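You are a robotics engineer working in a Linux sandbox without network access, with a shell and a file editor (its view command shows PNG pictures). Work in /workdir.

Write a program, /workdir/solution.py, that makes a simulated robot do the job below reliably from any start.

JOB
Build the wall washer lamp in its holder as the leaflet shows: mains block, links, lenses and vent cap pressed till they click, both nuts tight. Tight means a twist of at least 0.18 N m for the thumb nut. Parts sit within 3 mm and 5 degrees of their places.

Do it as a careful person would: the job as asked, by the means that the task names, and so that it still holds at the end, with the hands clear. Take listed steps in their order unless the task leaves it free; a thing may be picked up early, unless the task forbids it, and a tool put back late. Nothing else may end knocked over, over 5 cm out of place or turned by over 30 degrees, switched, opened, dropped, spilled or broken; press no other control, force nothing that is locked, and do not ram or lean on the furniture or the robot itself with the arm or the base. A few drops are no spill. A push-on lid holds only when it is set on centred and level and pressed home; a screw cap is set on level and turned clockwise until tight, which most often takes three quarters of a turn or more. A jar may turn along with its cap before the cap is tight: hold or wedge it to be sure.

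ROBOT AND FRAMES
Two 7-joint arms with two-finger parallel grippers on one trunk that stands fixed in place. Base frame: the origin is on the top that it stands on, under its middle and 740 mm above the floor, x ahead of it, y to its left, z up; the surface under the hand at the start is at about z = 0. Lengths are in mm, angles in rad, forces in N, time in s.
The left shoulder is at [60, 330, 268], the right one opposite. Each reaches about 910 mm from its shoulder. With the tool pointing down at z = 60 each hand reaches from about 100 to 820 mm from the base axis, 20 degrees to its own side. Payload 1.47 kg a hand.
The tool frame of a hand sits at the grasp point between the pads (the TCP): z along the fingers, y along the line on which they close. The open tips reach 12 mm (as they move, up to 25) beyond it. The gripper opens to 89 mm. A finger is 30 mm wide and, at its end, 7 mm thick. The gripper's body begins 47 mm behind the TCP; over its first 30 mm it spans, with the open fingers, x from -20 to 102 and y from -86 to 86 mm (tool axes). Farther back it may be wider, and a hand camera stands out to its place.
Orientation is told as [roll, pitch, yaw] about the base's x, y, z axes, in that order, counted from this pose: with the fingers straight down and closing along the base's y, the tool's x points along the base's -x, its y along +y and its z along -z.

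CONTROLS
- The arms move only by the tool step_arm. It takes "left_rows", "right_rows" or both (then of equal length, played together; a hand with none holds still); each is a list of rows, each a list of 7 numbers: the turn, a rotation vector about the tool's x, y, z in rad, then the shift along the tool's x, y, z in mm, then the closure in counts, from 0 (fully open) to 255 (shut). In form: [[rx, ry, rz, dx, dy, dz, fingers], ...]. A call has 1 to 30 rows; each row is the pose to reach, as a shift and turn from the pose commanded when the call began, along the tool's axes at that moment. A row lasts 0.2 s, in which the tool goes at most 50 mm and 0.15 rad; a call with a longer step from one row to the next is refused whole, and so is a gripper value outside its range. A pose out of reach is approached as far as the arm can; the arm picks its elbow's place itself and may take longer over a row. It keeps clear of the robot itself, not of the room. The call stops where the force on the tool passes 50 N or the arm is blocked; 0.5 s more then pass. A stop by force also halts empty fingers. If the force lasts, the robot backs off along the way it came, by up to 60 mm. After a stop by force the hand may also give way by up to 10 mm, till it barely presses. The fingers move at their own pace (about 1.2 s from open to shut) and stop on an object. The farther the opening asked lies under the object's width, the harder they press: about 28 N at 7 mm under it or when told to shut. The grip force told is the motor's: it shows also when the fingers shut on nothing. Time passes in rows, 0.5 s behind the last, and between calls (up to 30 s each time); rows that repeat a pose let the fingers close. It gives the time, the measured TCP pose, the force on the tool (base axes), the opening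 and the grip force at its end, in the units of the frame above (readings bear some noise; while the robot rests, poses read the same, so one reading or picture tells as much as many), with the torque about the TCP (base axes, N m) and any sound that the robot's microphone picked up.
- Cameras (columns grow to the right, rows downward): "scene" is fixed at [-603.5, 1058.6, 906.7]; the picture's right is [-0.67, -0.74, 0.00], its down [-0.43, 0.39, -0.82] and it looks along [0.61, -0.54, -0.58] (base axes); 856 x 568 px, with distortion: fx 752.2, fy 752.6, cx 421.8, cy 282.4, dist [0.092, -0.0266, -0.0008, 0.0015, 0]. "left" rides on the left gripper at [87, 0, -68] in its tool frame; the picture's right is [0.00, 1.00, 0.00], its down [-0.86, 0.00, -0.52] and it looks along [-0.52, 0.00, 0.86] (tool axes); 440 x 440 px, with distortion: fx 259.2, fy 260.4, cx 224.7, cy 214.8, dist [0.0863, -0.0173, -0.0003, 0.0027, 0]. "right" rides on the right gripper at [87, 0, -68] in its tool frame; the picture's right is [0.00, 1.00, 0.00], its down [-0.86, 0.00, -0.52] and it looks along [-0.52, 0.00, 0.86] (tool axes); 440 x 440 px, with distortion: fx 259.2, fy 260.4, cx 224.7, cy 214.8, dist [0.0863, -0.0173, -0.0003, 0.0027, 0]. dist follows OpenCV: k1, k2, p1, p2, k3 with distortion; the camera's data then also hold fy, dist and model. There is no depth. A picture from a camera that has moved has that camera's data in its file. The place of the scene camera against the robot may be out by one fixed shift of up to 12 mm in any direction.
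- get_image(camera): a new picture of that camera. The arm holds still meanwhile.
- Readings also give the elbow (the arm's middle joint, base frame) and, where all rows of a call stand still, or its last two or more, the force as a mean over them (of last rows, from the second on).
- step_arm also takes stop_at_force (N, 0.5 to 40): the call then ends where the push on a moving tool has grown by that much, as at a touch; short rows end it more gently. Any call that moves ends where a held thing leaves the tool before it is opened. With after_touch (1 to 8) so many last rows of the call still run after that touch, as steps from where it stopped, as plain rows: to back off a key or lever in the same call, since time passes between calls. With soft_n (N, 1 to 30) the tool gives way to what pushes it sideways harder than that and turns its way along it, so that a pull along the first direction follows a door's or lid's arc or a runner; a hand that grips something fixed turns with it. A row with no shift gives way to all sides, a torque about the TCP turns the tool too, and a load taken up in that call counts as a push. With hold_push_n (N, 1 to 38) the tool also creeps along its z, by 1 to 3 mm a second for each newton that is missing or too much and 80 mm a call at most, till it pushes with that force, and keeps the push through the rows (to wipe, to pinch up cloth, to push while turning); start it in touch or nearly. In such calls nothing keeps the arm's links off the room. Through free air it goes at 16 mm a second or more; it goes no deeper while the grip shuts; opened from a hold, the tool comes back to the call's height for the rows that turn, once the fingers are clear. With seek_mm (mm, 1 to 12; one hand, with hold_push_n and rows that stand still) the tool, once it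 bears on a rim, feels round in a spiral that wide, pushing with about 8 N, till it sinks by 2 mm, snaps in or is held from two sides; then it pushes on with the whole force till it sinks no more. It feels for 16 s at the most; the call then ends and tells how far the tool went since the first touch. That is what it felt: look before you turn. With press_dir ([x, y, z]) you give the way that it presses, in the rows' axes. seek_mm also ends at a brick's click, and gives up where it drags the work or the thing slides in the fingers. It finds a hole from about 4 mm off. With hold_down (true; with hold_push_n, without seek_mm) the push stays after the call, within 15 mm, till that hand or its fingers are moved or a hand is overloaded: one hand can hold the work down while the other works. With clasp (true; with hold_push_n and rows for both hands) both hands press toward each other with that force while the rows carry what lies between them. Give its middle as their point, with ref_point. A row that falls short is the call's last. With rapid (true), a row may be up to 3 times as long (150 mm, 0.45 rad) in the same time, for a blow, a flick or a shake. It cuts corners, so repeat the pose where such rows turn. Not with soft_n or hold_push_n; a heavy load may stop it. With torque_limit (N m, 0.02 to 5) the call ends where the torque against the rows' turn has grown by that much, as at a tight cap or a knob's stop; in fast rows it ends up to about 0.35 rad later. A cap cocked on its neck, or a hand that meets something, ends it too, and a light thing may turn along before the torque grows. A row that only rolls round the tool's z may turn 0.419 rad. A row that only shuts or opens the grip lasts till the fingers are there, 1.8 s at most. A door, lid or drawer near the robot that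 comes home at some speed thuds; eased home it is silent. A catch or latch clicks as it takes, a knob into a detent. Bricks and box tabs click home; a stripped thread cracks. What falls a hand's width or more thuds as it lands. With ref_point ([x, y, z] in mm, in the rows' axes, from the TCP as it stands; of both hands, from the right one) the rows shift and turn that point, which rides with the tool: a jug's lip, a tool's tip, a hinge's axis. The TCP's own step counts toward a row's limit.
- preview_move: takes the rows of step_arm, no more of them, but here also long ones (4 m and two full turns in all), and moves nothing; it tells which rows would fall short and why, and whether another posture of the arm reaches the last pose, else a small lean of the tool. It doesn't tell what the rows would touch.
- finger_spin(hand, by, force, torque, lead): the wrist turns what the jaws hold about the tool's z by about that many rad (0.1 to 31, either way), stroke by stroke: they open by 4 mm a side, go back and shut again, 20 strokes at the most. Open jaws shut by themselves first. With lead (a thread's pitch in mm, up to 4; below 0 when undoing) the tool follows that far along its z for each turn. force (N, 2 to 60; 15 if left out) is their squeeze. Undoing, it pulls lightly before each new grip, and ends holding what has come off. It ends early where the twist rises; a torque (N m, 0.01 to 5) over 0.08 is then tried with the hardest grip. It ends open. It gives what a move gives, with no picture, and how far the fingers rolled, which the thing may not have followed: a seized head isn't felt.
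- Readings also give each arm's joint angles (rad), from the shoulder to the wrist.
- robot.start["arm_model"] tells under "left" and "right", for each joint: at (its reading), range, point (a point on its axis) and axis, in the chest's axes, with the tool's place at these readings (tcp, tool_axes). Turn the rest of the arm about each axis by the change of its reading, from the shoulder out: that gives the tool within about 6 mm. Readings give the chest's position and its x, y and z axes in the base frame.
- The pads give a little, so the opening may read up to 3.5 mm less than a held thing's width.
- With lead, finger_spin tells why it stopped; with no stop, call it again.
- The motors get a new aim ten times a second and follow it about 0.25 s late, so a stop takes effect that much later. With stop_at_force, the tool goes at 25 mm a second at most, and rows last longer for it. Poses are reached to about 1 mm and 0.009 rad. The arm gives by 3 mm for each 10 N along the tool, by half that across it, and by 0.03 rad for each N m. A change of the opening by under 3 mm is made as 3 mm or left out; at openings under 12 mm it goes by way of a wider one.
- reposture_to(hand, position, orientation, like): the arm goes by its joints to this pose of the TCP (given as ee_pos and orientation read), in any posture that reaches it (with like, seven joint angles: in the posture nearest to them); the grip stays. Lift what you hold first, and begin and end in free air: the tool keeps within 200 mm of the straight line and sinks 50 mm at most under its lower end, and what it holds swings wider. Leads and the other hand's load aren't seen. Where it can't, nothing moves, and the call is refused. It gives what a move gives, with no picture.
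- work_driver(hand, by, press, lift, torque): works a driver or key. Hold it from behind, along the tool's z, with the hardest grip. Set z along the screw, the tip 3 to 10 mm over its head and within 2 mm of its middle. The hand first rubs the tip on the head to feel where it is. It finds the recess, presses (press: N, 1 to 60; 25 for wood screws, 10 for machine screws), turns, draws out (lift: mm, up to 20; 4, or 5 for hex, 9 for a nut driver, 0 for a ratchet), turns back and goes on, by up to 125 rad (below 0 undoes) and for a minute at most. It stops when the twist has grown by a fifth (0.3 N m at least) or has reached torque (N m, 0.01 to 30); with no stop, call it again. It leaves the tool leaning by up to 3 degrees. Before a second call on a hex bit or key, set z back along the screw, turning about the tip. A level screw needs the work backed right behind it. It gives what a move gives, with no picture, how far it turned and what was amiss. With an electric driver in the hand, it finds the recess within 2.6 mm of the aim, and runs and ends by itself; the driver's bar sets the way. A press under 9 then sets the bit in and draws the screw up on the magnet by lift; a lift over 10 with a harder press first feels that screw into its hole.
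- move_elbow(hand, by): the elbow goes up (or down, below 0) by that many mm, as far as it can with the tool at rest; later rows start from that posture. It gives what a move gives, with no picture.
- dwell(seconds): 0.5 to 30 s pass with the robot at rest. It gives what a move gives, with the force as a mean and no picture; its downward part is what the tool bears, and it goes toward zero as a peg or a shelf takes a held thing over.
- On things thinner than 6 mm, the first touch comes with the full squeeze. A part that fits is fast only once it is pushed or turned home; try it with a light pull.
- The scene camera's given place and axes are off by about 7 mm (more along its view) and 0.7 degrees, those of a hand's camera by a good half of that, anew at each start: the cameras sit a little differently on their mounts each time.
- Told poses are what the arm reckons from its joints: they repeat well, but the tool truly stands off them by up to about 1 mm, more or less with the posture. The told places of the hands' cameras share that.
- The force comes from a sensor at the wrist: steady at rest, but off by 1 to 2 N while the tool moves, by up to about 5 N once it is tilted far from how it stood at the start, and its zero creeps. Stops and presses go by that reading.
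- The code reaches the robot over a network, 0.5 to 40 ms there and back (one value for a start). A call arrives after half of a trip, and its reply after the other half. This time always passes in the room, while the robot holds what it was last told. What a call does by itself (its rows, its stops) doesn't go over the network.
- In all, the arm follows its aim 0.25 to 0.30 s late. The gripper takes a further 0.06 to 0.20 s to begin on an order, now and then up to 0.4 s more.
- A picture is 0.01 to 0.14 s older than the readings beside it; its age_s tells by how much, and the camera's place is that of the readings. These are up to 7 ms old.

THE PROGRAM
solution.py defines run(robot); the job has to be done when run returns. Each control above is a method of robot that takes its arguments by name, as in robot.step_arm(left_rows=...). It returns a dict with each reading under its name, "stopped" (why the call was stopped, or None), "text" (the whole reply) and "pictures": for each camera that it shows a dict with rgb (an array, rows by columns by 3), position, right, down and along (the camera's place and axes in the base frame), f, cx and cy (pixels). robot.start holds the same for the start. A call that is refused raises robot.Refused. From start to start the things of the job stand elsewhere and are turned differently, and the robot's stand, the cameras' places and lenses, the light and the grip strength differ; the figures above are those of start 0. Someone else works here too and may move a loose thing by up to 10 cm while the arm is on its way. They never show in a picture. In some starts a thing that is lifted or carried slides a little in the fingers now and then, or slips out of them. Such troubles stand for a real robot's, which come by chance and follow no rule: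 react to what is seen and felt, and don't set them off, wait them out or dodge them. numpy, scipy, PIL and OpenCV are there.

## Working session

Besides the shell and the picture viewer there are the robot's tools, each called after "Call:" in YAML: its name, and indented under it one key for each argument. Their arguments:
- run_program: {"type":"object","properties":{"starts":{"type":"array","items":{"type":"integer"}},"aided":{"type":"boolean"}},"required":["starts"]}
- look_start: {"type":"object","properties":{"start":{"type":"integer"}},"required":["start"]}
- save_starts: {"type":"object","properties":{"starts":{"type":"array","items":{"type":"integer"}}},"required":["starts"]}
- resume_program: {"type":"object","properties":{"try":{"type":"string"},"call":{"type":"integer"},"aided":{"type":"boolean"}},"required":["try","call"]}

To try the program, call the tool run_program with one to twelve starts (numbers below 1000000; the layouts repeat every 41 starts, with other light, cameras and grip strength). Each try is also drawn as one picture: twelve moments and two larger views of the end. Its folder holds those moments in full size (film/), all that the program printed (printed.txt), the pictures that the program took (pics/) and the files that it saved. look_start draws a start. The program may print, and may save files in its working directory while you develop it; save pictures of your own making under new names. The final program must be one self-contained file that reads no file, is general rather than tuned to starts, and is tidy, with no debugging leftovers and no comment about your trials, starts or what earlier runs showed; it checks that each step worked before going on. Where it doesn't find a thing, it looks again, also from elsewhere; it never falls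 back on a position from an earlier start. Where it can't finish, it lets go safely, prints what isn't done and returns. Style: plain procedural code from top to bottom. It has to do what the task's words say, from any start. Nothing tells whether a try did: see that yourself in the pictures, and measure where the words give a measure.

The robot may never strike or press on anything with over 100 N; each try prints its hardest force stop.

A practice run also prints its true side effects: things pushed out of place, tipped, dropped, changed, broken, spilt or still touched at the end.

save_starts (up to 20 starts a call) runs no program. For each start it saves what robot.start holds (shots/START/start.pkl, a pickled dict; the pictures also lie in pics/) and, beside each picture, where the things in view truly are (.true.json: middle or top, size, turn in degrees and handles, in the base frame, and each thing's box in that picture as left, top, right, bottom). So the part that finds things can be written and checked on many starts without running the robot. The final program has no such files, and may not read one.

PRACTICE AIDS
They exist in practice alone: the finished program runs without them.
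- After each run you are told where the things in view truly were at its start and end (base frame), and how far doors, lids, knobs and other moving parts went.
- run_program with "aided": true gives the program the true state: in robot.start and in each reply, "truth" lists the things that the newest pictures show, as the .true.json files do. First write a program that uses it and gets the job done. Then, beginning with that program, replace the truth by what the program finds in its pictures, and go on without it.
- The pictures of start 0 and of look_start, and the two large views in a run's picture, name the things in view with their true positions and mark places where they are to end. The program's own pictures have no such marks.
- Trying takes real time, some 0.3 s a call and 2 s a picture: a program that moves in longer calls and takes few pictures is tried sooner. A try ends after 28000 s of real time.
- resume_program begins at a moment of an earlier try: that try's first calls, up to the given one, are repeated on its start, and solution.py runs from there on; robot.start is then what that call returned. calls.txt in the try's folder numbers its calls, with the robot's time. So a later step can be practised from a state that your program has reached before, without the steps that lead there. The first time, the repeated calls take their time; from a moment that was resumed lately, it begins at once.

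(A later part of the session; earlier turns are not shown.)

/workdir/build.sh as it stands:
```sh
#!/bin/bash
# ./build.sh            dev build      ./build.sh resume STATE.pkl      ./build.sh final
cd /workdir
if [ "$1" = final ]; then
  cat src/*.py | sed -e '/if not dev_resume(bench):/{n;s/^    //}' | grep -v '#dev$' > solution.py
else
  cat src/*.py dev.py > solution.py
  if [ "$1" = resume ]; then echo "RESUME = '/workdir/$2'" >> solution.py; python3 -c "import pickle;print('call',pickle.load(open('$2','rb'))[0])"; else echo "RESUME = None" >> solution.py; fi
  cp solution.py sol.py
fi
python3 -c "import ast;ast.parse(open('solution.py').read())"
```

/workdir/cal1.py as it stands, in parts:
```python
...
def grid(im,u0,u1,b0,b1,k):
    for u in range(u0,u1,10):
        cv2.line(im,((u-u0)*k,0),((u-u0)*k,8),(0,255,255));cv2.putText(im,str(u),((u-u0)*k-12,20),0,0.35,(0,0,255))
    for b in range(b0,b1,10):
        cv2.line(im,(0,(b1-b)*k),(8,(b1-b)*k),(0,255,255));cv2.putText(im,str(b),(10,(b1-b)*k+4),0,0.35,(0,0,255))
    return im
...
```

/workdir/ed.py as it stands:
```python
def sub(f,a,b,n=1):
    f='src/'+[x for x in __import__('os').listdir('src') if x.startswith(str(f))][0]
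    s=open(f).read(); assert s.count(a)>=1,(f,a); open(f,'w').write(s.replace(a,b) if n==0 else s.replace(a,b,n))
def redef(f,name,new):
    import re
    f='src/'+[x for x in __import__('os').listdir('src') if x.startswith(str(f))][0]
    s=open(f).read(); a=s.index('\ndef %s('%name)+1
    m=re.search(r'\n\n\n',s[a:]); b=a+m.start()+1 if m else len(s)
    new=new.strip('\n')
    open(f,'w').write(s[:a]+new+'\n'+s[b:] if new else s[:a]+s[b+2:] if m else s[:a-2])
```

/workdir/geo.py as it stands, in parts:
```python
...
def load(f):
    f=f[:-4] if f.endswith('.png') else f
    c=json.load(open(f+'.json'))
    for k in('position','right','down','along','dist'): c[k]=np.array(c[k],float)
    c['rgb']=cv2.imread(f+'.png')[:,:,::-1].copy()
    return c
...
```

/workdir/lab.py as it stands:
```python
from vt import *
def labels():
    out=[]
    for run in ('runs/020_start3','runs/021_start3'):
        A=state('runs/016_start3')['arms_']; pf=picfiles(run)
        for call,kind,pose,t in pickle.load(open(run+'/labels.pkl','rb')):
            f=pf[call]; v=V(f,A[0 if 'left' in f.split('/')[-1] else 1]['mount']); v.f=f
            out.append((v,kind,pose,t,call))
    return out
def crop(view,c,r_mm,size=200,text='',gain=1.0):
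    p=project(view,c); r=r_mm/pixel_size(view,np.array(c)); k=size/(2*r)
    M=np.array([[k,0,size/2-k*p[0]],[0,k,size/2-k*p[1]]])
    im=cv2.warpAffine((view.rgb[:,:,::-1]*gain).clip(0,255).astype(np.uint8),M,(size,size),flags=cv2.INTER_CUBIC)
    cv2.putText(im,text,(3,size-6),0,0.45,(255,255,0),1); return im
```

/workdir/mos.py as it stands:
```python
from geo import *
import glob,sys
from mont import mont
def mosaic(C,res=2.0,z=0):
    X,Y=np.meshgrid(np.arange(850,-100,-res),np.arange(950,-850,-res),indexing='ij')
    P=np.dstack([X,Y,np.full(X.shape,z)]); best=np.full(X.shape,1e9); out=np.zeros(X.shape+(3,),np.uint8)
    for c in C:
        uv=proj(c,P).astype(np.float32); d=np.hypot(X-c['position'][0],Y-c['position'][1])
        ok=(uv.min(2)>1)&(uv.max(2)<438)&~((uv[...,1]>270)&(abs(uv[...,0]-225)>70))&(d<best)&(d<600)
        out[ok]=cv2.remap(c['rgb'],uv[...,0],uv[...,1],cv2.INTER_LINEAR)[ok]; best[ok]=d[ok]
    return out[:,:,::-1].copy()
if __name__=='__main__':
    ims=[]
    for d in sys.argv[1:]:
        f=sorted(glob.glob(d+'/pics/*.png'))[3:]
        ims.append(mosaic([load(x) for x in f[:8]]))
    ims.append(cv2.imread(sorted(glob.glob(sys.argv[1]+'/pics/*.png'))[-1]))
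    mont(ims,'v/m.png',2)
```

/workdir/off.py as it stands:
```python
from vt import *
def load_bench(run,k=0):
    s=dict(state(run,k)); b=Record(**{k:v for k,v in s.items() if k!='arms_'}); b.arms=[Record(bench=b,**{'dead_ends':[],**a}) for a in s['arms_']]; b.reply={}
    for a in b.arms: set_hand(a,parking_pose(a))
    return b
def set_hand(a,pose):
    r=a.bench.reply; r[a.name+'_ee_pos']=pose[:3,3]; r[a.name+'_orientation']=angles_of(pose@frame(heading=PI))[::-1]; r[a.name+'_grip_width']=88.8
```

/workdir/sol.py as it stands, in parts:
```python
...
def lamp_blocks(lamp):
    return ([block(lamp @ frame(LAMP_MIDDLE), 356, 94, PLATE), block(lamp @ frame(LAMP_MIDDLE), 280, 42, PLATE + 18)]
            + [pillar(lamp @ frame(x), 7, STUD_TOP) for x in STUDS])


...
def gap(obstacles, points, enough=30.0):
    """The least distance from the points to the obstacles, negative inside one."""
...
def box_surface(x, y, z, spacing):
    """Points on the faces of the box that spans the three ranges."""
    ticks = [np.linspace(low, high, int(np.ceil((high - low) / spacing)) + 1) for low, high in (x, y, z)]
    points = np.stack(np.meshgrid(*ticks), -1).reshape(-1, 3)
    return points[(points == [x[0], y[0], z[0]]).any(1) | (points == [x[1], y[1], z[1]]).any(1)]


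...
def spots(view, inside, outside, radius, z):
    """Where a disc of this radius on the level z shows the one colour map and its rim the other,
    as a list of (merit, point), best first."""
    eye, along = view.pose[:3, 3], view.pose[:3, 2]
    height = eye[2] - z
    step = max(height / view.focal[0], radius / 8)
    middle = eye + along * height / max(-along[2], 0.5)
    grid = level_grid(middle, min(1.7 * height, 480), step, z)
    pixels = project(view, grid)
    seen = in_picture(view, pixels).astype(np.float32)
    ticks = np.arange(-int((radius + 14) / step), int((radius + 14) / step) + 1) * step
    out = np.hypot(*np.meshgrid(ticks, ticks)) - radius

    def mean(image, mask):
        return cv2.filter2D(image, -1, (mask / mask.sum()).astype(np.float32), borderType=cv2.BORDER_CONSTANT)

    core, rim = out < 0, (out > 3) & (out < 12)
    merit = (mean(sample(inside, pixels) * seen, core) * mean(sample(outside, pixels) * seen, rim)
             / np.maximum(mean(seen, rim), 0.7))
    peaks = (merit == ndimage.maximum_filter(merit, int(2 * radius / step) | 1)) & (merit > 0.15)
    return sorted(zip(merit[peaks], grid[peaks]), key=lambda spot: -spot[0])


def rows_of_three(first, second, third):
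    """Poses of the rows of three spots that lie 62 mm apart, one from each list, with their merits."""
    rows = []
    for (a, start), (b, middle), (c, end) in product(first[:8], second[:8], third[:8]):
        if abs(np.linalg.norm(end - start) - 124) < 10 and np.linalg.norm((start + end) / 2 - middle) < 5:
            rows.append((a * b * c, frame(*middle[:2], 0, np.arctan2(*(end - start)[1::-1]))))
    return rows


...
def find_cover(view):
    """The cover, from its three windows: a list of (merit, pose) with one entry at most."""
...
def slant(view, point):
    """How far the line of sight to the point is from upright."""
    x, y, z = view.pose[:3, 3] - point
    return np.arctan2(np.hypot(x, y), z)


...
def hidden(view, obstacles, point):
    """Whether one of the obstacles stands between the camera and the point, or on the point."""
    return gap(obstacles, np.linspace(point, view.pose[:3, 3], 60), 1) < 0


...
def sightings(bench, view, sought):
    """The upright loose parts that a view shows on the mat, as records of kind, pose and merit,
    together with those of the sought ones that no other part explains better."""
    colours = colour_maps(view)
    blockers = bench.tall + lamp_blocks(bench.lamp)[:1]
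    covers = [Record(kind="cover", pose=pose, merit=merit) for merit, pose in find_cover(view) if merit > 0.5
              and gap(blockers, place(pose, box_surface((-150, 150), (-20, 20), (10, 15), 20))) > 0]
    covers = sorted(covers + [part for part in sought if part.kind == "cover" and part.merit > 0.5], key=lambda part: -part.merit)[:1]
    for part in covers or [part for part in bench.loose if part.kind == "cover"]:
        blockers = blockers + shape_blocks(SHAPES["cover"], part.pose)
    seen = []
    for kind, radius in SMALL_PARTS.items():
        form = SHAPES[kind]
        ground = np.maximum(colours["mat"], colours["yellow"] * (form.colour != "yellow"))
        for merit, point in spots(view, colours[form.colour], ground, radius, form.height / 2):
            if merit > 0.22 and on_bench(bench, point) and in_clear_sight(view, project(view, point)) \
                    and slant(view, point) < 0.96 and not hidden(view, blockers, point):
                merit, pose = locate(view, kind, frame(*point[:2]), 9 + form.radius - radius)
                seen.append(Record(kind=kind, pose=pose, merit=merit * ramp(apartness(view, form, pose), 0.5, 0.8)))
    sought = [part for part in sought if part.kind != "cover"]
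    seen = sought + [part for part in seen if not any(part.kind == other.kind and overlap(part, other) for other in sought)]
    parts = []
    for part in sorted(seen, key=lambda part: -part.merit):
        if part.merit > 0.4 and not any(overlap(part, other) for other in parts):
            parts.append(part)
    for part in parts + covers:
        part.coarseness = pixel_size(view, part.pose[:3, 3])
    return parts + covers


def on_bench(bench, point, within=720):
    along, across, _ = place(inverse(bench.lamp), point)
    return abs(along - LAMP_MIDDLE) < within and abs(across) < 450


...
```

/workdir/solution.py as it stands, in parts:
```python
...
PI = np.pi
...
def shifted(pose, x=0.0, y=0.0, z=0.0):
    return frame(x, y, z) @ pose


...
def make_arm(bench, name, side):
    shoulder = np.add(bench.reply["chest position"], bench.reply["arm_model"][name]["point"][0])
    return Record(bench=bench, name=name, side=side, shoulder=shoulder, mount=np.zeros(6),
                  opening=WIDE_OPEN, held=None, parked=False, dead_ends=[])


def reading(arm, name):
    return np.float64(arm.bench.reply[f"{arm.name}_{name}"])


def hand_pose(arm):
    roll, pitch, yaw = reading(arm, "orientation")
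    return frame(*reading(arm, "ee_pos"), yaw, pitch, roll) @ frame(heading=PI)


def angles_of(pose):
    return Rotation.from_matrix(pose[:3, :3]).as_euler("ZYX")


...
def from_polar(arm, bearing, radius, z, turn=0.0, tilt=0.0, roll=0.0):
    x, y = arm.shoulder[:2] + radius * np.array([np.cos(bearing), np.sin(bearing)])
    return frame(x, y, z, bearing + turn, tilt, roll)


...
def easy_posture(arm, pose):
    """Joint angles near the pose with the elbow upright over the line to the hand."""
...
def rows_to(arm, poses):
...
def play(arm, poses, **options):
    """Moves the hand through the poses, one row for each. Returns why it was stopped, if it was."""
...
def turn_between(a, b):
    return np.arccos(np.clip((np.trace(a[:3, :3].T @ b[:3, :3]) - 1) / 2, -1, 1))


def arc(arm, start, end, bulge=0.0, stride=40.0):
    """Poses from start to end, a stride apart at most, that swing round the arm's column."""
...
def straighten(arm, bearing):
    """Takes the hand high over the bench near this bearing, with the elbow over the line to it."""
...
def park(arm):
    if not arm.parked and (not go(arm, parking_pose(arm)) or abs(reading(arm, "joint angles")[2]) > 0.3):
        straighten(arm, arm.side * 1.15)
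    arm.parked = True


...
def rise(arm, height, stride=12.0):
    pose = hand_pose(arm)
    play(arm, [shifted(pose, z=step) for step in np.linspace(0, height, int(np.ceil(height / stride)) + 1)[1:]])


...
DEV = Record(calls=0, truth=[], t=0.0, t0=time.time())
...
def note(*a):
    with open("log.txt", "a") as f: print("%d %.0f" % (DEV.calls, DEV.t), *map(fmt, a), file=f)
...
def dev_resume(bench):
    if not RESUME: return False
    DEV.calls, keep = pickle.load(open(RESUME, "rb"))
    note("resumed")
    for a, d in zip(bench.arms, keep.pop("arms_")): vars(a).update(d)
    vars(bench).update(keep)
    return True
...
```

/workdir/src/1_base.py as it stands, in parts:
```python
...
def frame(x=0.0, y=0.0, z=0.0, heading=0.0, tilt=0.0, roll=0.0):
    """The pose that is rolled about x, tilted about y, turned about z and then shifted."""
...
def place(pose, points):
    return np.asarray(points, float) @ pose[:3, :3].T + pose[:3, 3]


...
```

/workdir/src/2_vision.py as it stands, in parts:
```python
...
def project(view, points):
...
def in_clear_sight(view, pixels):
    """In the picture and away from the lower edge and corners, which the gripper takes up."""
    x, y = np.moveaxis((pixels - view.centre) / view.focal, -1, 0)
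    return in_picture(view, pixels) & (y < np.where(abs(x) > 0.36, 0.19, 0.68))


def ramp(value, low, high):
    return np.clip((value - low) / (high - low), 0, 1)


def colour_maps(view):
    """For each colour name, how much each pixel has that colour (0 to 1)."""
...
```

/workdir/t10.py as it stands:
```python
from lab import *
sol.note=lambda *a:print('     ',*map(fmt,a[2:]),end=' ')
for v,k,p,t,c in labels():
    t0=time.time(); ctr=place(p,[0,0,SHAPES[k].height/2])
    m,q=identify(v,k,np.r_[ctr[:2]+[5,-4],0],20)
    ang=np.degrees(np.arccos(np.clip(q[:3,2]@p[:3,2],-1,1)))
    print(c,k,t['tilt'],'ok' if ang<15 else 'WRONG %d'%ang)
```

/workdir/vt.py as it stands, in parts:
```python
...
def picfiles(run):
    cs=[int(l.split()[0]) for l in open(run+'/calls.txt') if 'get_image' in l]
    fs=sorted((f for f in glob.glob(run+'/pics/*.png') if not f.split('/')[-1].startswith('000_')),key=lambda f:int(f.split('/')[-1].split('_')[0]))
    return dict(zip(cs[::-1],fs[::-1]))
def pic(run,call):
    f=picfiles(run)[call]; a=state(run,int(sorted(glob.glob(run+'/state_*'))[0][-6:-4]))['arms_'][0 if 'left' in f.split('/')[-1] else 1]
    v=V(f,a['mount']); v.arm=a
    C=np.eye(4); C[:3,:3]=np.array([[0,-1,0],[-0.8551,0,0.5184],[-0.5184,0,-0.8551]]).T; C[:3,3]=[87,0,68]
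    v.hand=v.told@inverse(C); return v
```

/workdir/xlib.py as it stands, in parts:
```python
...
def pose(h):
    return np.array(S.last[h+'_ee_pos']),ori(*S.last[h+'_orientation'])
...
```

```bash
cd /workdir && python3 - <<'E'
from off import *
b=load_bench('runs/022_start10'); print([(o.centre,o.half) for o in b.tall[5:]], b.lamp[:2,3],[(p.kind,p.pose[:2,3],p.merit) for p in b.loose if p.kind=='cover'])
pf=picfiles('runs/022_start10')
for c in sorted(pf):
    v=pic('runs/022_start10',c)
    if v.pose[2,3]>380: print(c,v.pose[:2,3].round(),[(round(m,2),p[:2,3].round()) for m,p in find_cover(v)],end='; ')
import mos
cv2.imwrite('v/a.png',mos.mosaic([geo.load(pf[c]) for c in sorted(pf) if pic('runs/022_start10',c).pose[2,3]>380]))
E
python3 t10.py | cut -c7-70 | awk 'NR%2==0' | paste - - | sed 's/  */ /g'
```

```text
[(array([ 622.72, -308.46,   65.  ]), array([120.,  90.,  65.])), (array([585.31, 233.54,  73.56]), array([100., 216., 190.]))] [234.83 206.54] [('cover', array([134.69, -78.29]), np.float64(0.20385977339785286))]
5 [154. -27.] []; 8 [346.  94.] []; 11 [428. 299.] []; 14 [379. 515.] []; 17 [214. 665.] []; 20 [ -5. 693.] []; 25 [158.  28.] []; 28 [345. -93.] [(np.float64(0.18), array([ 287., -448.]))]; 31 [ 429. -299.] [(np.float64(0.21), array([135., -78.]))]; ((0 0.24) (180 0.92) (90 0.59) (90 0.54) (90 0.39)) 74 driver 18	((0 0.82) (180 0.22) (90 0.12) (90 0.39)) 83 red module 0 ok
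((0 0.02) (180 0.01) (90 0.65) (90 0.79)) 104 red module 90 ok	((0 0.11) (180 0.82) (90 0.23) (90 0.27)) 124 red module 180 ok
((0 0.11) (180 0.86) (90 0.24) (90 0.33)) 130 red module 180 ok	((0 0.02) (180 0.01) (90 0.79) (90 0.22)) 152 red module 90 ok
((0 0.83) (180 0.21) (90 0.28) (90 0.10)) 171 red module 0 ok	((0 0.85) (180 0.50) (90 0.39) (90 0.73)) 180 link 0 ok
((0 0.13) (180 0.44) (90 0.63) (90 0.88)) 202 link 90 ok	((0 0.68) (180 0.30) (90 0.14)) 62 reflector 0 ok
((0 0.08) (180 0.07) (90 0.75)) 87 reflector 90 WRONG 179	((0 0.22) (180 0.94) (90 0.26)) 109 reflector 180 ok
((0 0.22) (180 0.95) (90 0.22)) 115 reflector 180 ok	((0 0.07) (180 0.08) (90 0.77)) 140 reflector 90 WRONG 179
((0 0.66) (180 0.29) (90 0.12)) 164 reflector 0 ok	((0 1.00) (180 0.60) (90 0.18)) 170 lens 0 ok
((0 0.04) (180 0.09) (90 0.80)) 194 lens 90 ok	((0 0.60) (180 1.00) (90 0.15)) 216 lens 180 ok
((0 0.60) (180 1.00) (90 0.17)) 222 lens 180 ok	((0 0.04) (180 0.09) (90 0.76)) 248 lens 90 ok
((0 1.00) (180 0.60) (90 0.16)) 270 lens 0 ok	((0 0.70) (180 0.33) (90 0.39) (52 0.36)) 276 nut 0 ok
((0 0.15) (180 0.14) (90 0.64) (52 0.32)) 304 nut 90 ok	((0 0.14) (180 0.63) (90 0.15) (52 0.25)) 329 nut 180 ok
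((0 0.17) (180 0.69) (90 0.12) (52 0.26)) 338 nut 180 ok	((0 0.15) (180 0.17) (90 0.45) (52 0.31)) 367 nut 90 WRONG 18
((0 0.71) (180 0.35) (90 0.36) (52 0.38)) 396 nut 0 ok	((0 0.91) (180 0.37) (90 0.41)) 402 vent cap 0 ok
((0 0.44) (180 0.15) (90 0.83)) 427 vent cap 86 ok	((0 0.28) (180 0.76) (90 0.40)) 451 vent cap 180 ok
((0 0.29) (180 0.75) (90 0.42)) 457 vent cap 180 ok	((0 0.38) (180 0.16) (90 0.89)) 482 vent cap 90 ok
((0 0.96) (180 0.40) (90 0.42)) 507 vent cap 0 ok	
```

View /workdir/v/a.png

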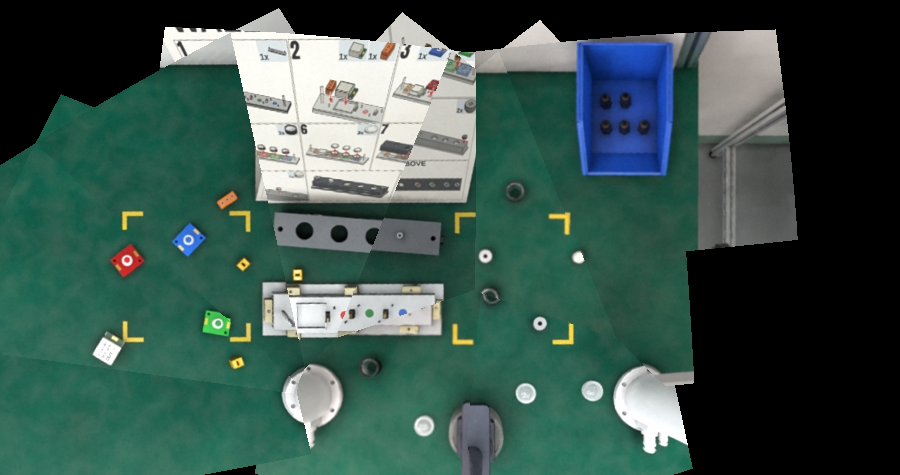

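```bash
cd /workdir && python3 - <<'E'
from off import *
for c in (8,11,14):
    view=pic('runs/022_start10',c); colours=colour_maps(view)
    W=spots(view, np.maximum(1 - colours["plain"], ramp(colours["value"], 0.45, 0.3)), colours["plain"], 14, 41.4)
    print(c,[(round(float(m),2),p[:2].round().tolist()) for m,p in W[:14]])
E
```

```text
8 [(1.0, [309.0, 485.0]), (1.0, [309.0, 487.0]), (1.0, [310.0, 487.0]), (1.0, [307.0, 488.0]), (1.0, [309.0, 488.0]), (1.0, [310.0, 488.0]), (1.0, [307.0, 490.0]), (1.0, [309.0, 490.0]), (1.0, [310.0, 490.0]), (1.0, [307.0, 492.0]), (1.0, [-48.0, 60.0]), (0.96, [382.0, 217.0]), (0.77, [387.0, 278.0]), (0.74, [242.0, 425.0])]
11 [(1.0, [172.0, 601.0]), (1.0, [174.0, 601.0]), (1.0, [170.0, 603.0]), (1.0, [172.0, 603.0]), (1.0, [174.0, 603.0]), (1.0, [175.0, 603.0]), (1.0, [168.0, 604.0]), (1.0, [170.0, 604.0]), (1.0, [172.0, 604.0]), (1.0, [174.0, 604.0]), (1.0, [175.0, 604.0]), (1.0, [177.0, 604.0]), (1.0, [175.0, 606.0]), (1.0, [177.0, 606.0])]
14 [(1.0, [-7.0, 626.0]), (0.99, [278.0, 138.0]), (0.99, [10.0, 593.0]), (0.98, [394.0, 341.0]), (0.89, [324.0, 169.0]), (0.86, [70.0, 619.0]), (0.85, [107.0, 619.0]), (0.67, [385.0, 217.0]), (0.66, [425.0, 215.0]), (0.56, [667.0, 413.0]), (0.56, [306.0, 290.0]), (0.5, [628.0, 421.0]), (0.49, [26.0, 666.0]), (0.48, [348.0, 311.0])]
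```

```bash
cd /workdir && python3 - <<'E'
from ed import *
sub(5,'''    peaks = (merit == ndimage.maximum_filter(merit, int(2 * radius / step) | 1)) & (merit > 0.15)
    return sorted(zip(merit[peaks], grid[peaks]), key=lambda spot: -spot[0])
''','''    peaks = (merit == ndimage.maximum_filter(merit, int(2 * radius / step) | 1)) & (merit > 0.15) & in_clear_sight(view, pixels)
    found = []
    for value, point in sorted(zip(merit[peaks], grid[peaks]), key=lambda spot: -spot[0]):
        if all(np.linalg.norm(point - other) > radius for _, other in found):
            found.append((value, point))
    return found
''')
sub(5,"product(first[:8], second[:8], third[:8])","product(first[:14], second[:14], third[:14])")
sub(5,'''if merit > 0.22 and on_bench(bench, point) and in_clear_sight(view, project(view, point)) \\
                    and slant(view, point) < 0.96 and not hidden(view, blockers, point):''','''if merit > 0.22 and on_bench(bench, point) and slant(view, point) < 0.96 and not hidden(view, blockers, point):''')
sub(5,"and gap(blockers, place(pose, box_surface((-150, 150), (-20, 20), (10, 15), 20))) > 0]","and gap(lamp_blocks(bench.lamp), place(pose, box_surface((-150, 150), (-20, 20), (10, 15), 20))) > 0]")
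E
./build.sh; python3 bench_survey.py runs/022_start{1,10,11} | cut -c1-250 | head -3; python3 - <<'E'
import pickle,numpy as np
np.set_printoptions(precision=3,suppress=True,linewidth=200)
s=pickle.load(open('shots/10/start.pkl','rb')); m=s['arm_model']['left']
for k,v in m.items(): print(k,np.array(v).tolist())
E
cat kin0.py | head -30; python3 -c "
import pickle,numpy as np
L=pickle.load(open('/workdir/lamps.pkl','rb'));print({k:(np.array(v).round()[:2].tolist() if np.ndim(v)==1 else np.array(v)[:2,3].round().tolist()) for k,v in (L.items() if hasattr(L,'items') else enumerate(L))})"
```

```text
022_start1 18 missing [] false [('nut', [189.0, -254.0], 0.85), ('vent cap', [381.0, -230.0], 1.0)] 25s
022_start10 18 missing [] false [('vent cap', [339.0, -208.0], 1.0)] 22s
022_start11 18 missing [] false [] 22s
at [-0.58486, -0.44698, 0.18448, 2.12756, 0.07994, 1.45491, 2.71416]
range [[-3.05433, 3.05433], [-2.02458, 2.05949], [-3.05433, 3.05433], [-0.05236, 3.15905], [-3.05433, 3.05433], [-1.65806, 3.10669], [-3.05433, 3.05433]]
point [[60.0, 330.0, 0.0], [60.0, 330.0, 0.0], [-45.6, 260.1, 264.2], [-1.5, 277.7, 286.6], [318.8, 416.9, 323.7], [318.8, 416.9, 323.7], [387.9, 448.4, 226.7]]
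axis [[0.0, 0.0, -1.0], [-0.5522, 0.8337, 0.0], [0.3604, 0.2387, -0.9017], [-0.4049, 0.9109, 0.0793], [-0.9039, -0.4118, 0.1157], [-0.4146, 0.91, 0.0], [0.0001, 0.0, 1.0]]
slides [False, False, False, False, False, False, False]
tcp [387.9, 448.4, 76.9]
tool_axes [[-1.0, -0.0001, 0.0001], [-0.0001, 1.0, 0.0], [-0.0001, 0.0, -1.0]]
import pickle,numpy as np
from scipy.spatial.transform import Rotation as Rot
np.set_printoptions(precision=3,suppress=True,linewidth=150)
def fk(m,q):
    R=np.eye(3);t=np.zeros(3);P=[];A=[]
    for p,a,d in zip(np.array(m['point']),np.array(m['axis']),np.array(q)-m['at']):
        P.append(R@p+t);A.append(R@a)
        Q=Rot.from_rotvec(a/np.linalg.norm(a)*d).as_matrix()
        t=t+R@(p-Q@p);R=R@Q
    return np.array(P),np.array(A),R@m['tcp']+t,R@np.array(m['tool_axes']).T
for i in (0,11):
  s=pickle.load(open(f'shots/{i}/start.pkl','rb'))
  for h in('left','right'):
    P,A,t,R=fk(s['arm_model'][h],np.zeros(7)); print(i,h);print(np.c_[P,A]);print(t,R)
{0: [285.0, 158.0], 1: [281.0, -43.0], 2: [-60.0, -206.0], 3: [283.0, -47.0], 4: [280.0, 63.0], 5: [288.0, 259.0], 6: [281.0, 56.0], 7: [-66.0, -182.0], 8: [286.0, 61.0], 9: [289.0, 60.0], 10: [228.0, 215.0], 11: [288.0, -269.0], 12: [258.0, 180.0], 13: [245.0, -74.0], 14: [298.0, -58.0], 15: [439.0, 32.0], 16: [296.0, -32.0], 17: [293.0, 258.0], 18: [283.0, 76.0], 19: [-60.0, -265.0], 20: [265.0, -268.0], 21: [305.0, 51.0], 22: [308.0, -149.0], 23: [277.0, 185.0], 24: [209.0, -104.0], 25: [294.0, -259.0], 26: [282.0, 156.0], 27: [242.0, 123.0], 28: [295.0, 68.0], 29: [302.0, -253.0], 30: [279.0, -43.0], 31: [289.0, 262.0], 32: [281.0, 58.0], 33: [282.0, -41.0], 34: [226.0, 19.0], 35: [238.0, -3.0], 36: [285.0, -45.0], 37: [286.0, 154.0], 38: [275.0, 52.0], 39: [284.0, 5.0]}
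```

```bash
cd /workdir && cat > ik.py <<'E'
import pickle,numpy as np
from scipy.spatial.transform import Rotation as Rot
from scipy.optimize import least_squares
np.set_printoptions(precision=2,suppress=True,linewidth=150)
M=pickle.load(open('shots/10/start.pkl','rb'))['arm_model']
def fk(m,q):
    R=np.eye(3);t=np.zeros(3);P=[]
    for p,a,d in zip(np.array(m['point']),np.array(m['axis']),np.array(q)-m['at']):
        P.append(R@p+t)
        Q=Rot.from_rotvec(a/np.linalg.norm(a)*d).as_matrix()
        t=t+R@(p-Q@p);R=R@Q
    return np.array(P)+[0,0,268],R@m['tcp']+t+[0,0,268],R@np.array(m['tool_axes']).T
def ik(name,pose,q0):
    m=M[name]; lo,hi=np.array(m['range']).T; Rt=pose[:3,:3]@np.diag([1,-1,-1])
    def f(q):
        P,t,R=fk(m,q); return np.r_[t-pose[:3,3],200*Rot.from_matrix(R@Rt.T).as_rotvec(),0.05*(q-q0)]
    r=least_squares(f,np.clip(q0,lo+.02,hi-.02),bounds=(lo+.01,hi-.01)); return r.x,np.abs(r.fun[:6]).max()
if __name__=='__main__':
    from sol import frame
    rng=np.random.default_rng(0)
    pose=frame(235,330,55,np.pi/2); S=[]
    for i in range(70):
        q,e=ik('left',pose,rng.uniform(*np.array(M['left']['range']).T))
        if e<0.5: S.append(q)
    for q in sorted(S,key=lambda q:q[3]):
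        P,_,_=fk(M['left'],q)
        if P[3][2]>330: print(q,'elbow',P[3].round(),'wrist',P[5].round())
E
python3 ik.py
```

```text
[ 0.43 -0.13 -0.38  2.76  3.04 -0.5  -1.44] elbow [ 79. 343. 565.] wrist [310. 320. 302.]
[ 0.43 -0.13 -0.38  2.76  3.04 -0.5  -1.44] elbow [ 79. 343. 565.] wrist [310. 320. 302.]
[ 0.43 -0.13 -0.38  2.76  3.04 -0.5  -1.44] elbow [ 79. 343. 565.] wrist [310. 320. 302.]
[-0.6  -0.14  0.54  2.76 -3.   -0.5  -1.77] elbow [ 79. 310. 565.] wrist [310. 345. 302.]
[ 2.35  0.16 -2.44  2.76 -2.93 -0.51 -1.86] elbow [ 79. 301. 564.] wrist [308. 351. 302.]
[-1.05 -0.21  0.9   2.77 -2.8  -0.53 -2.03] elbow [ 81. 283. 561.] wrist [303. 364. 302.]
[-1.98  0.25  2.16  2.78  2.72 -0.54 -1.01] elbow [ 82. 389. 559.] wrist [299. 290. 302.]
[ 1.93  0.28 -2.13  2.79 -2.68 -0.55 -2.19] elbow [ 83. 263. 557.] wrist [297. 374. 302.]
[-1.3  -0.33  1.06  2.8  -2.59 -0.57 -2.31] elbow [ 85. 249. 553.] wrist [291. 381. 302.]
[ 1.82  0.35 -2.07  2.81 -2.56 -0.58 -2.34] elbow [ 86. 244. 552.] wrist [289. 383. 302.]
[-1.67  0.51  1.99  2.85  2.35 -0.68 -0.53] elbow [ 95. 458. 534.] wrist [274. 265. 302.]
[-1.67  0.52  1.99  2.85  2.35 -0.68 -0.52] elbow [ 96. 460. 534.] wrist [273. 264. 302.]
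[-1.66  0.52  1.99  2.85  2.34 -0.69 -0.52] elbow [ 96. 461. 533.] wrist [272. 264. 302.]
[ 1.58 -0.69 -1.21  2.89  2.18 -0.81 -0.33] elbow [110. 501. 506.] wrist [259. 258. 302.]
[ 1.59 -0.72 -1.21  2.89  2.16 -0.83 -0.3 ] elbow [113. 508. 501.] wrist [257. 257. 302.]
[ 1.44  1.02 -1.86  2.94 -1.97 -1.09 -3.04] elbow [141.  97. 435.] wrist [242. 406. 302.]
```

```bash
cd /workdir && cat > exp5.py <<'E'
def _run(robot):
    b = Record(robot=robot, reply=robot.start, heard="", lamp=None, loose=[], built=[], lost=None, searches=0)
    b.arms = [make_arm(b, "left", 1), make_arm(b, "right", -1)]
    dev_resume(b); L,R=b.arms
    def pv(arm,poses):
        t=robot.preview_move(**rows_to(arm,poses))["text"]; return t[-230:] if "short" in t else "OK"
    def rp(arm,pose,like):
        try: b.reply=robot.reposture_to(hand=arm.name,position=pose[:3,3].tolist(),orientation=angles_of(pose@frame(heading=PI))[::-1].tolist(),like=list(like)); return reading(arm,"joint angles")
        except robot.Refused as e: return str(e)[:200]
    park(R); straighten(L,0)
    for h in (PI/2,-PI/2):
        top=frame(235,330,200,h)
        straighten(L,0)
        play(L,arc(L,hand_pose(L),top)); note("plain",h,reading(L,"joint angles"),hand_pose(L)[:3,3])
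        note(pv(L,[frame(235,330,z,h) for z in range(190,50,-15)]))
        for z in (160,130,110): play(L,arc(L,hand_pose(L),frame(235,330,z,h))); note("plain",z,reading(L,"joint angles"),hand_pose(L)[:3,3])
        note(pv(L,[frame(235,330,z,h) for z in range(100,50,-8)]))
        rise(L,100)
        for like in ([0.0,-0.13,0,2.76,3.0,-0.5,-1.5*np.sign(h)],[0.0,-0.13,0,2.76,-3.0,-0.5,-1.5*np.sign(h)]):
            note("flip",h,rp(L,frame(260,330,220,h),like))
            note(pv(L,[frame(235,330,z,h) for z in range(190,50,-15)]))
            note("far",pv(L,arc(L,hand_pose(L),frame(160,720,100,1.3+h))[::2]+[frame(160,720,30,1.3+h)]))
    straighten(L,1.15); 
    for lb in (1.15,1.7,2.3):
        note("park",lb,rp(L,from_polar(L,lb,320,330),easy_posture(L,from_polar(L,lb,320,330))))
        straighten(R,1.0)
        for x,y,z in ((235,330,55),(235,300,62),(235,373,54)):
            note("right",y,pv(R,arc(R,hand_pose(R),frame(x,y,170,PI/2))[::2]+[frame(x,y,zz,PI/2) for zz in (150,120,90,70,z)]))
E
./build.sh resume runs/022_start10/state_00.pkl && cat exp5.py >> solution.py
```

```text
call 73
```

Call:
resume_program:
  try: "022_start10"
  call: 73

```text
start 10: the program ran to its end; ended at 147 s after 58 calls; force stops 0; side effects: none; picture: runs/023_start10/film.png
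truly, at the start (base frame, mm): led driver middle [154.0, 731.0, 11.0], turned -31.0 degrees; led module middle [322.0, 696.0, 7.0], turned -52.0 degrees; reflector middle [467.0, -81.0, 10.0], turned -155.0 degrees; led module middle [201.0, 523.0, 7.0], turned -100.0 degrees; reflector middle [259.0, -31.0, 10.0], turned 68.0 degrees; led module middle [369.0, 574.0, 7.0], turned 136.0 degrees; reflector middle [118.0, 207.0, 10.0], turned 89.0 degrees; lamp cover middle [384.0, 232.0, 26.0], turned 85.0 degrees; mains block middle [445.0, 500.0, 9.0], turned -145.0 degrees; collimator lens middle [75.0, -223.0, 8.0], turned -135.0 degrees; bridge link middle [307.0, 357.0, 7.0], turned 2.0 degrees; collimator lens middle [71.0, -95.0, 8.0], turned 132.0 degrees; bridge link middle [322.0, 470.0, 7.0], turned 136.0 degrees; collimator lens middle [2.0, 101.0, 8.0], turned 48.0 degrees; thumb nut middle [340.0, -24.0, 9.0], turned 105.0 degrees; thumb nut middle [203.0, -121.0, 9.0], turned -39.0 degrees
truly, at the end (base frame, mm): led module middle [322.0, 696.0, 7.0], turned -52.0 degrees; reflector middle [467.0, -81.0, 10.0], turned -155.0 degrees; reflector middle [259.0, -31.0, 10.0], turned 68.0 degrees; reflector middle [118.0, 207.0, 10.0], turned 89.0 degrees; lamp cover middle [384.0, 232.0, 26.0], turned 85.0 degrees; mains block middle [445.0, 500.0, 9.0], turned -145.0 degrees; collimator lens middle [75.0, -223.0, 8.0], turned -135.0 degrees; bridge link middle [307.0, 357.0, 7.0], turned 2.0 degrees; collimator lens middle [71.0, -95.0, 8.0], turned 132.0 degrees; collimator lens middle [2.0, 101.0, 8.0], turned 48.0 degrees; thumb nut middle [340.0, -24.0, 9.0], turned 105.0 degrees; thumb nut middle [203.0, -121.0, 9.0], turned -39.0 degrees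; vent cap middle [339.0, -208.0, 8.0], turned 170.0 degrees; finned lamp base middle [235.0, 250.0, 44.0], turned -90.0 degrees
```

```bash
cd /workdir && grep -v straighten runs/023_start10/log.txt | cut -c1-290 | sed 's/  */ /g'
```

```text
73 0 resumed
79 98 plain 1.57 [-0.35 -1.23 0.28 2.92 0.26 1.45 1.28] [235. 330. 199.6]
80 98 OK
81 99 plain 160 [-0.32 -1.22 0.31 3.02 0.3 1.34 1.28] [234.9 329.9 159.9]
82 101 plain 130 [-0.29 -1.21 0.35 3.1 0.34 1.24 1.29] [235. 331.2 130.5]
83 102 plain 110 [-0.27 -1.16 0.38 3.15 0.38 1.16 1.3 ] [235.1 329.7 109.8]
84 102 OK
86 108 flip 1.57 [ 0.58 -0.44 -0.41 2.45 2.95 -1.1 -1.28]
87 108 OK
88 108 far OK
89 108 flip 1.57 it found no way there; nothing moved
90 108 OK
91 108 far OK
95 122 plain -1.57 [ 0.35 -1.22 -0.27 2.91 -0.25 1.45 -1.28] [234.1 329.5 200.3]
96 122 OK
97 123 plain 160 [ 0.31 -1.22 -0.31 3.02 -0.29 1.34 -1.29] [234.7 329.9 160.3]
98 124 plain 130 [ 0.28 -1.21 -0.35 3.11 -0.34 1.24 -1.3 ] [235.3 330.2 129.7]
99 125 plain 110 [ 0.27 -1.16 -0.37 3.15 -0.37 1.16 -1.31] [234.7 329.7 110. ]
100 125 OK
102 132 flip -1.57 [ 0.5 -0.43 -0.35 2.46 2.98 -1.1 1.82]
103 132 OK
104 132 far OK
105 132 flip -1.57 it found no way there; nothing moved
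106 132 OK
107 132 far OK
108 132 preview [ 0. 320. 330. 0. 0. 0.] left hand would fall short: row 14, 15, 16, 17 (row 14: joint 5, 7 at its end (1 is at the shoulder); short by 12.0 mm and 0.122 rad; another posture of the arm reaches the last pose)
109 132 preview [ 0. 320. 330. 0. 0. 0.] left hand would fall short: row 14, 15, 16, 17 (row 14: joint 5, 7 at its end (1 is at the shoulder); short by 10.0 mm and 0.105 rad; another posture of the arm reaches the last pose)
110 132 preview [ 0. 320. 330. 0. 0. 0.] left hand would fall short: row 14, 15, 16, 17 (row 14: joint 5, 7 at its end (1 is at the shoulder); short by 27.0 mm and 0.122 rad; another posture of the arm reaches the last pose)
113 138 park 1.15 [-1.16 -0.54 0.01 2.24 0. 1.44 0. ]
117 142 right 330 right hand would fall short: row 6, 7, 8, 9, 10, 11, 12 (row 6: the arm would meet the other arm; short by 56.0 mm and 0.07 rad; another posture of the arm reaches the last pose)
118 142 right 300 right hand would fall short: row 6, 7, 8, 9, 10, 11 (row 6: the arm would meet the other arm; short by 61.0 mm and 0.087 rad; another posture of the arm reaches the last pose)
119 142 right 373 ort: row 6, 7, 8, 9, 10, 11, 12 (row 6: the arm would meet the other arm; short by 58.0 mm and 0.052 rad; no clear posture reaches the last pose from here; it does with the tool turned by [0.262, 0.0, 0.0] rad about the base axes)
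120 144 park 1.70 [-1.75 -0.54 0.04 2.24 0.02 1.44 -0.02]
123 145 right 330 rt: row 6, 7, 8, 9, 10, 11, 12 (row 6: the arm would meet the other arm; short by 9.0 mm and 0.017 rad; no clear posture reaches the last pose from here; it does with the tool turned by [0.192, 0.192, 0.0] rad about the base axes)
124 145 right 300 l short: row 6, 7, 8, 9, 10, 11 (row 6: the arm would meet the other arm; short by 38.0 mm and 0.052 rad; no clear posture reaches the last pose from here; it does with the tool turned by [0.0, 0.262, 0.0] rad about the base axes)
125 145 right 373 t: row 6, 7, 8, 9, 10, 11, 12 (row 6: the arm would meet the other arm; short by 20.0 mm and 0.017 rad; no clear posture reaches the last pose from here; it does with the tool turned by [0.367, 0.367, 0.0] rad about the base axes)
126 146 park 2.30 [-2.22 -0.54 -0.06 2.24 -0.03 1.44 0.03]
129 147 right 330 rt: row 6, 7, 8, 9, 10, 11, 12 (row 6: the arm would meet the other arm; short by 47.0 mm and 0.07 rad; no clear posture reaches the last pose from here; it does with the tool turned by [0.192, 0.192, 0.0] rad about the base axes)
130 147 right 300 ll short: row 6, 7, 8, 9, 10, 11 (row 6: the arm would meet the other arm; short by 55.0 mm and 0.07 rad; no clear posture reaches the last pose from here; it does with the tool turned by [0.0, 0.262, 0.0] rad about the base axes)
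131 147 right 373 t: row 6, 7, 8, 9, 10, 11, 12 (row 6: the arm would meet the other arm; short by 23.0 mm and 0.035 rad; no clear posture reaches the last pose from here; it does with the tool turned by [0.367, 0.367, 0.0] rad about the base axes)
131 147 end real 59
```

```bash
cd /workdir && cat > exp5.py <<'E'
def _run(robot):
    b = Record(robot=robot, reply=robot.start, heard="", lamp=None, loose=[], built=[], lost=None, searches=0)
    b.arms = [make_arm(b, "left", 1), make_arm(b, "right", -1)]
    dev_resume(b); L,R=b.arms
    park(R); L.opening=54
    for h in (PI/2,-PI/2):
        straighten(L,0.8)
        play(L,arc(L,hand_pose(L),from_polar(L,0.9,380,130,h)))
        play(L,arc(L,hand_pose(L),frame(235,330,130,h)))
        for z in (110,95,85,75,67,59,59,75,95,130):
            g=frame(235,330,z,h); t=DEV.t; p=hand_pose(L)
            s=play(L,[shifted(g,z=d) for d in np.linspace(p[2,3]-z,0,6)[1:]],stop_at_force=4)
            note(z,s,reading(L,"joint angles"),hand_pose(L)[:3,3]-g[:3,3],np.degrees(turn_between(g,hand_pose(L))),reading(L,"elbow"),reading(L,"ft_force"),DEV.t-t)
        play(L,arc(L,hand_pose(L),from_polar(L,0.9,380,130,h))); note("out",reading(L,"joint angles"))
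E
./build.sh resume runs/022_start10/state_00.pkl && cat exp5.py >> solution.py
```

```text
call 73
```

Call:
resume_program:
  try: "022_start10"
  call: 73

```text
start 10: the program ran to its end; ended at 153 s after 33 calls; force stops 0; side effects: none; picture: runs/024_start10/film.png
truly, at the start (base frame, mm): led driver middle [154.0, 731.0, 11.0], turned -31.0 degrees; led module middle [322.0, 696.0, 7.0], turned -52.0 degrees; reflector middle [467.0, -81.0, 10.0], turned -155.0 degrees; led module middle [201.0, 523.0, 7.0], turned -100.0 degrees; reflector middle [259.0, -31.0, 10.0], turned 68.0 degrees; led module middle [369.0, 574.0, 7.0], turned 136.0 degrees; reflector middle [118.0, 207.0, 10.0], turned 89.0 degrees; lamp cover middle [384.0, 232.0, 26.0], turned 85.0 degrees; mains block middle [445.0, 500.0, 9.0], turned -145.0 degrees; collimator lens middle [75.0, -223.0, 8.0], turned -135.0 degrees; bridge link middle [307.0, 357.0, 7.0], turned 2.0 degrees; collimator lens middle [71.0, -95.0, 8.0], turned 132.0 degrees; bridge link middle [322.0, 470.0, 7.0], turned 136.0 degrees; collimator lens middle [2.0, 101.0, 8.0], turned 48.0 degrees; thumb nut middle [340.0, -24.0, 9.0], turned 105.0 degrees; thumb nut middle [203.0, -121.0, 9.0], turned -39.0 degrees
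truly, at the end (base frame, mm): led driver middle [154.0, 731.0, 11.0], turned -31.0 degrees; led module middle [322.0, 696.0, 7.0], turned -52.0 degrees; reflector middle [467.0, -81.0, 10.0], turned -155.0 degrees; led module middle [201.0, 523.0, 7.0], turned -100.0 degrees; reflector middle [259.0, -31.0, 10.0], turned 68.0 degrees; led module middle [369.0, 574.0, 7.0], turned 136.0 degrees; reflector middle [118.0, 207.0, 10.0], turned 89.0 degrees; lamp cover middle [384.0, 232.0, 26.0], turned 85.0 degrees; mains block middle [445.0, 500.0, 9.0], turned -145.0 degrees; collimator lens middle [75.0, -223.0, 8.0], turned -135.0 degrees; bridge link middle [307.0, 357.0, 7.0], turned 2.0 degrees; collimator lens middle [71.0, -95.0, 8.0], turned 132.0 degrees; bridge link middle [322.0, 470.0, 7.0], turned 136.0 degrees; collimator lens middle [2.0, 101.0, 8.0], turned 48.0 degrees; thumb nut middle [340.0, -24.0, 9.0], turned 105.0 degrees; thumb nut middle [203.0, -121.0, 9.0], turned -39.0 degrees
```

```bash
cd /workdir && grep -v straighten runs/024_start10/log.txt | cut -c1-200 | sed 's/  */ /g'
```

```text
73 0 resumed
80 104 110 None [-0.28 -1.15 0.38 3.14 0.38 1.15 1.29] [ 0.8 -0.3 0. ] 0.40 [-172.1 244.1 433. ] [-0.5 0.6 -0.3] 1.50
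81 106 95 None [ 0.45 -1.23 -0.67 3.16 -0.68 1.2 2.04] [ 0.3 -0.6 0. ] 0.50 [-161.9 472.9 405. ] [-0.8 0.1 0.1] 2.10
82 108 85 None [ 0.53 -1.25 -0.81 3.16 -0.82 1.24 2.12] [-0.4 0.5 -0.4] 0.24 [-151.1 498. 395.2] [-0.4 -0.1 -0.3] 1.50
83 109 75 None [ 0.61 -1.3 -0.97 3.16 -0.97 1.29 2.19] [ 0.2 -0.1 0.4] 0.47 [-140.8 522.1 374.9] [-0.5 0.2 -0.2] 1.50
84 111 67 None [ 0.67 -1.39 -1.1 3.16 -1.1 1.38 2.27] [0.1 0.3 0.2] 0.35 [-133.1 544. 344.1] [-0.3 -0.3 -0.5] 1.50
85 112 59 None [ 0.71 -1.43 -1.19 3.16 -1.2 1.42 2.29] [0.2 0. 0.4] 0.15 [-126. 553.9 328. ] [-0.6 0.4 -0.5] 1.50
86 114 59 None [ 0.7 -1.43 -1.2 3.16 -1.2 1.42 2.29] [-0.6 0.4 -0.6] 0.22 [-129. 552.2 328.1] [-0.8 0.1 -0.6] 1.50
87 115 75 None [ 0.73 -1.46 -1.09 3.14 -1.09 1.47 2.3 ] [-0.2 -0.5 0.7] 0.41 [-123. 558. 323.9] [ 0.2 0.1 -0.5] 1.60
88 117 95 None [ 0.75 -1.52 -0.99 3.12 -1. 1.53 2.3 ] [-0.1 0.2 -0.5] 0.25 [-124. 559.9 312. ] [-0.7 0.2 -0.3] 1.50
89 119 130 None [ 0.83 -1.54 -0.85 3.04 -0.84 1.61 2.33] [ 0.2 -0.2 0. ] 0.30 [-107.1 573. 311. ] [-0.4 0. -0.4] 1.90
90 122 out [ 0.69 -1.27 -1.32 2.4 -1.19 1.52 2.45]
96 136 110 None [-0.02 -1.13 0.02 3.16 0.03 1.1 -1.6 ] [ 0.1 -0.4 0.3] 0.64 [-181.9 323.1 442.2] [-0.7 0.3 0.4] 1.50
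97 138 95 None [ 0.44 -1.21 -0.66 3.16 -0.67 1.2 -1.11] [-0.3 0. -0.7] 0.16 [-160.9 469.9 409. ] [-0.8 0.5 -0.2] 1.90
98 139 85 None [ 0.52 -1.24 -0.8 3.16 -0.81 1.23 -1.03] [0. 0.3 0.9] 0.21 [-151.1 495. 397.1] [-0.9 -0.1 -0.1] 1.50
99 141 75 None [ 0.6 -1.29 -0.96 3.16 -0.97 1.28 -0.95] [ 0.3 0.2 -0.7] 0.26 [-140.9 519.9 378.1] [-0.7 0.2 -0.1] 1.50
100 142 67 None [ 0.66 -1.36 -1.07 3.16 -1.08 1.35 -0.89] [-0.1 0. 0.4] 0.17 [-132.9 538.9 355. ] [-0.6 0.5 -0.2] 1.50
101 144 59 None [ 0.7 -1.41 -1.18 3.16 -1.19 1.4 -0.85] [0.1 0.1 0. ] 0.17 [-127.2 552. 335.9] [-0.4 0.3 -0.1] 1.50
102 146 59 None [ 0.7 -1.41 -1.19 3.16 -1.18 1.4 -0.85] [0.1 0. 0. ] 0.32 [-126.1 551.9 336. ] [-0.5 0.4 -0.3] 1.60
103 147 75 None [ 0.72 -1.47 -1.09 3.15 -1.1 1.47 -0.84] [-0.3 -0.5 0.1] 0.26 [-126.1 556. 320.8] [-0.8 0.1 -0.5] 1.50
104 148 95 None [ 0.75 -1.51 -0.99 3.11 -0.99 1.52 -0.85] [-0.3 -0.1 -0.3] 0.26 [-122.8 560.1 315.1] [-0.9 0.4 -0.2] 1.50
105 150 130 None [ 0.82 -1.54 -0.83 3.04 -0.84 1.61 -0.82] [0. 0.4 0.2] 0.37 [-110.9 569.9 311.1] [-0.5 0.4 -0.6] 1.90
106 153 out [ 0.7 -1.27 -1.32 2.4 -1.19 1.52 -0.7 ]
106 153 end real 23
```

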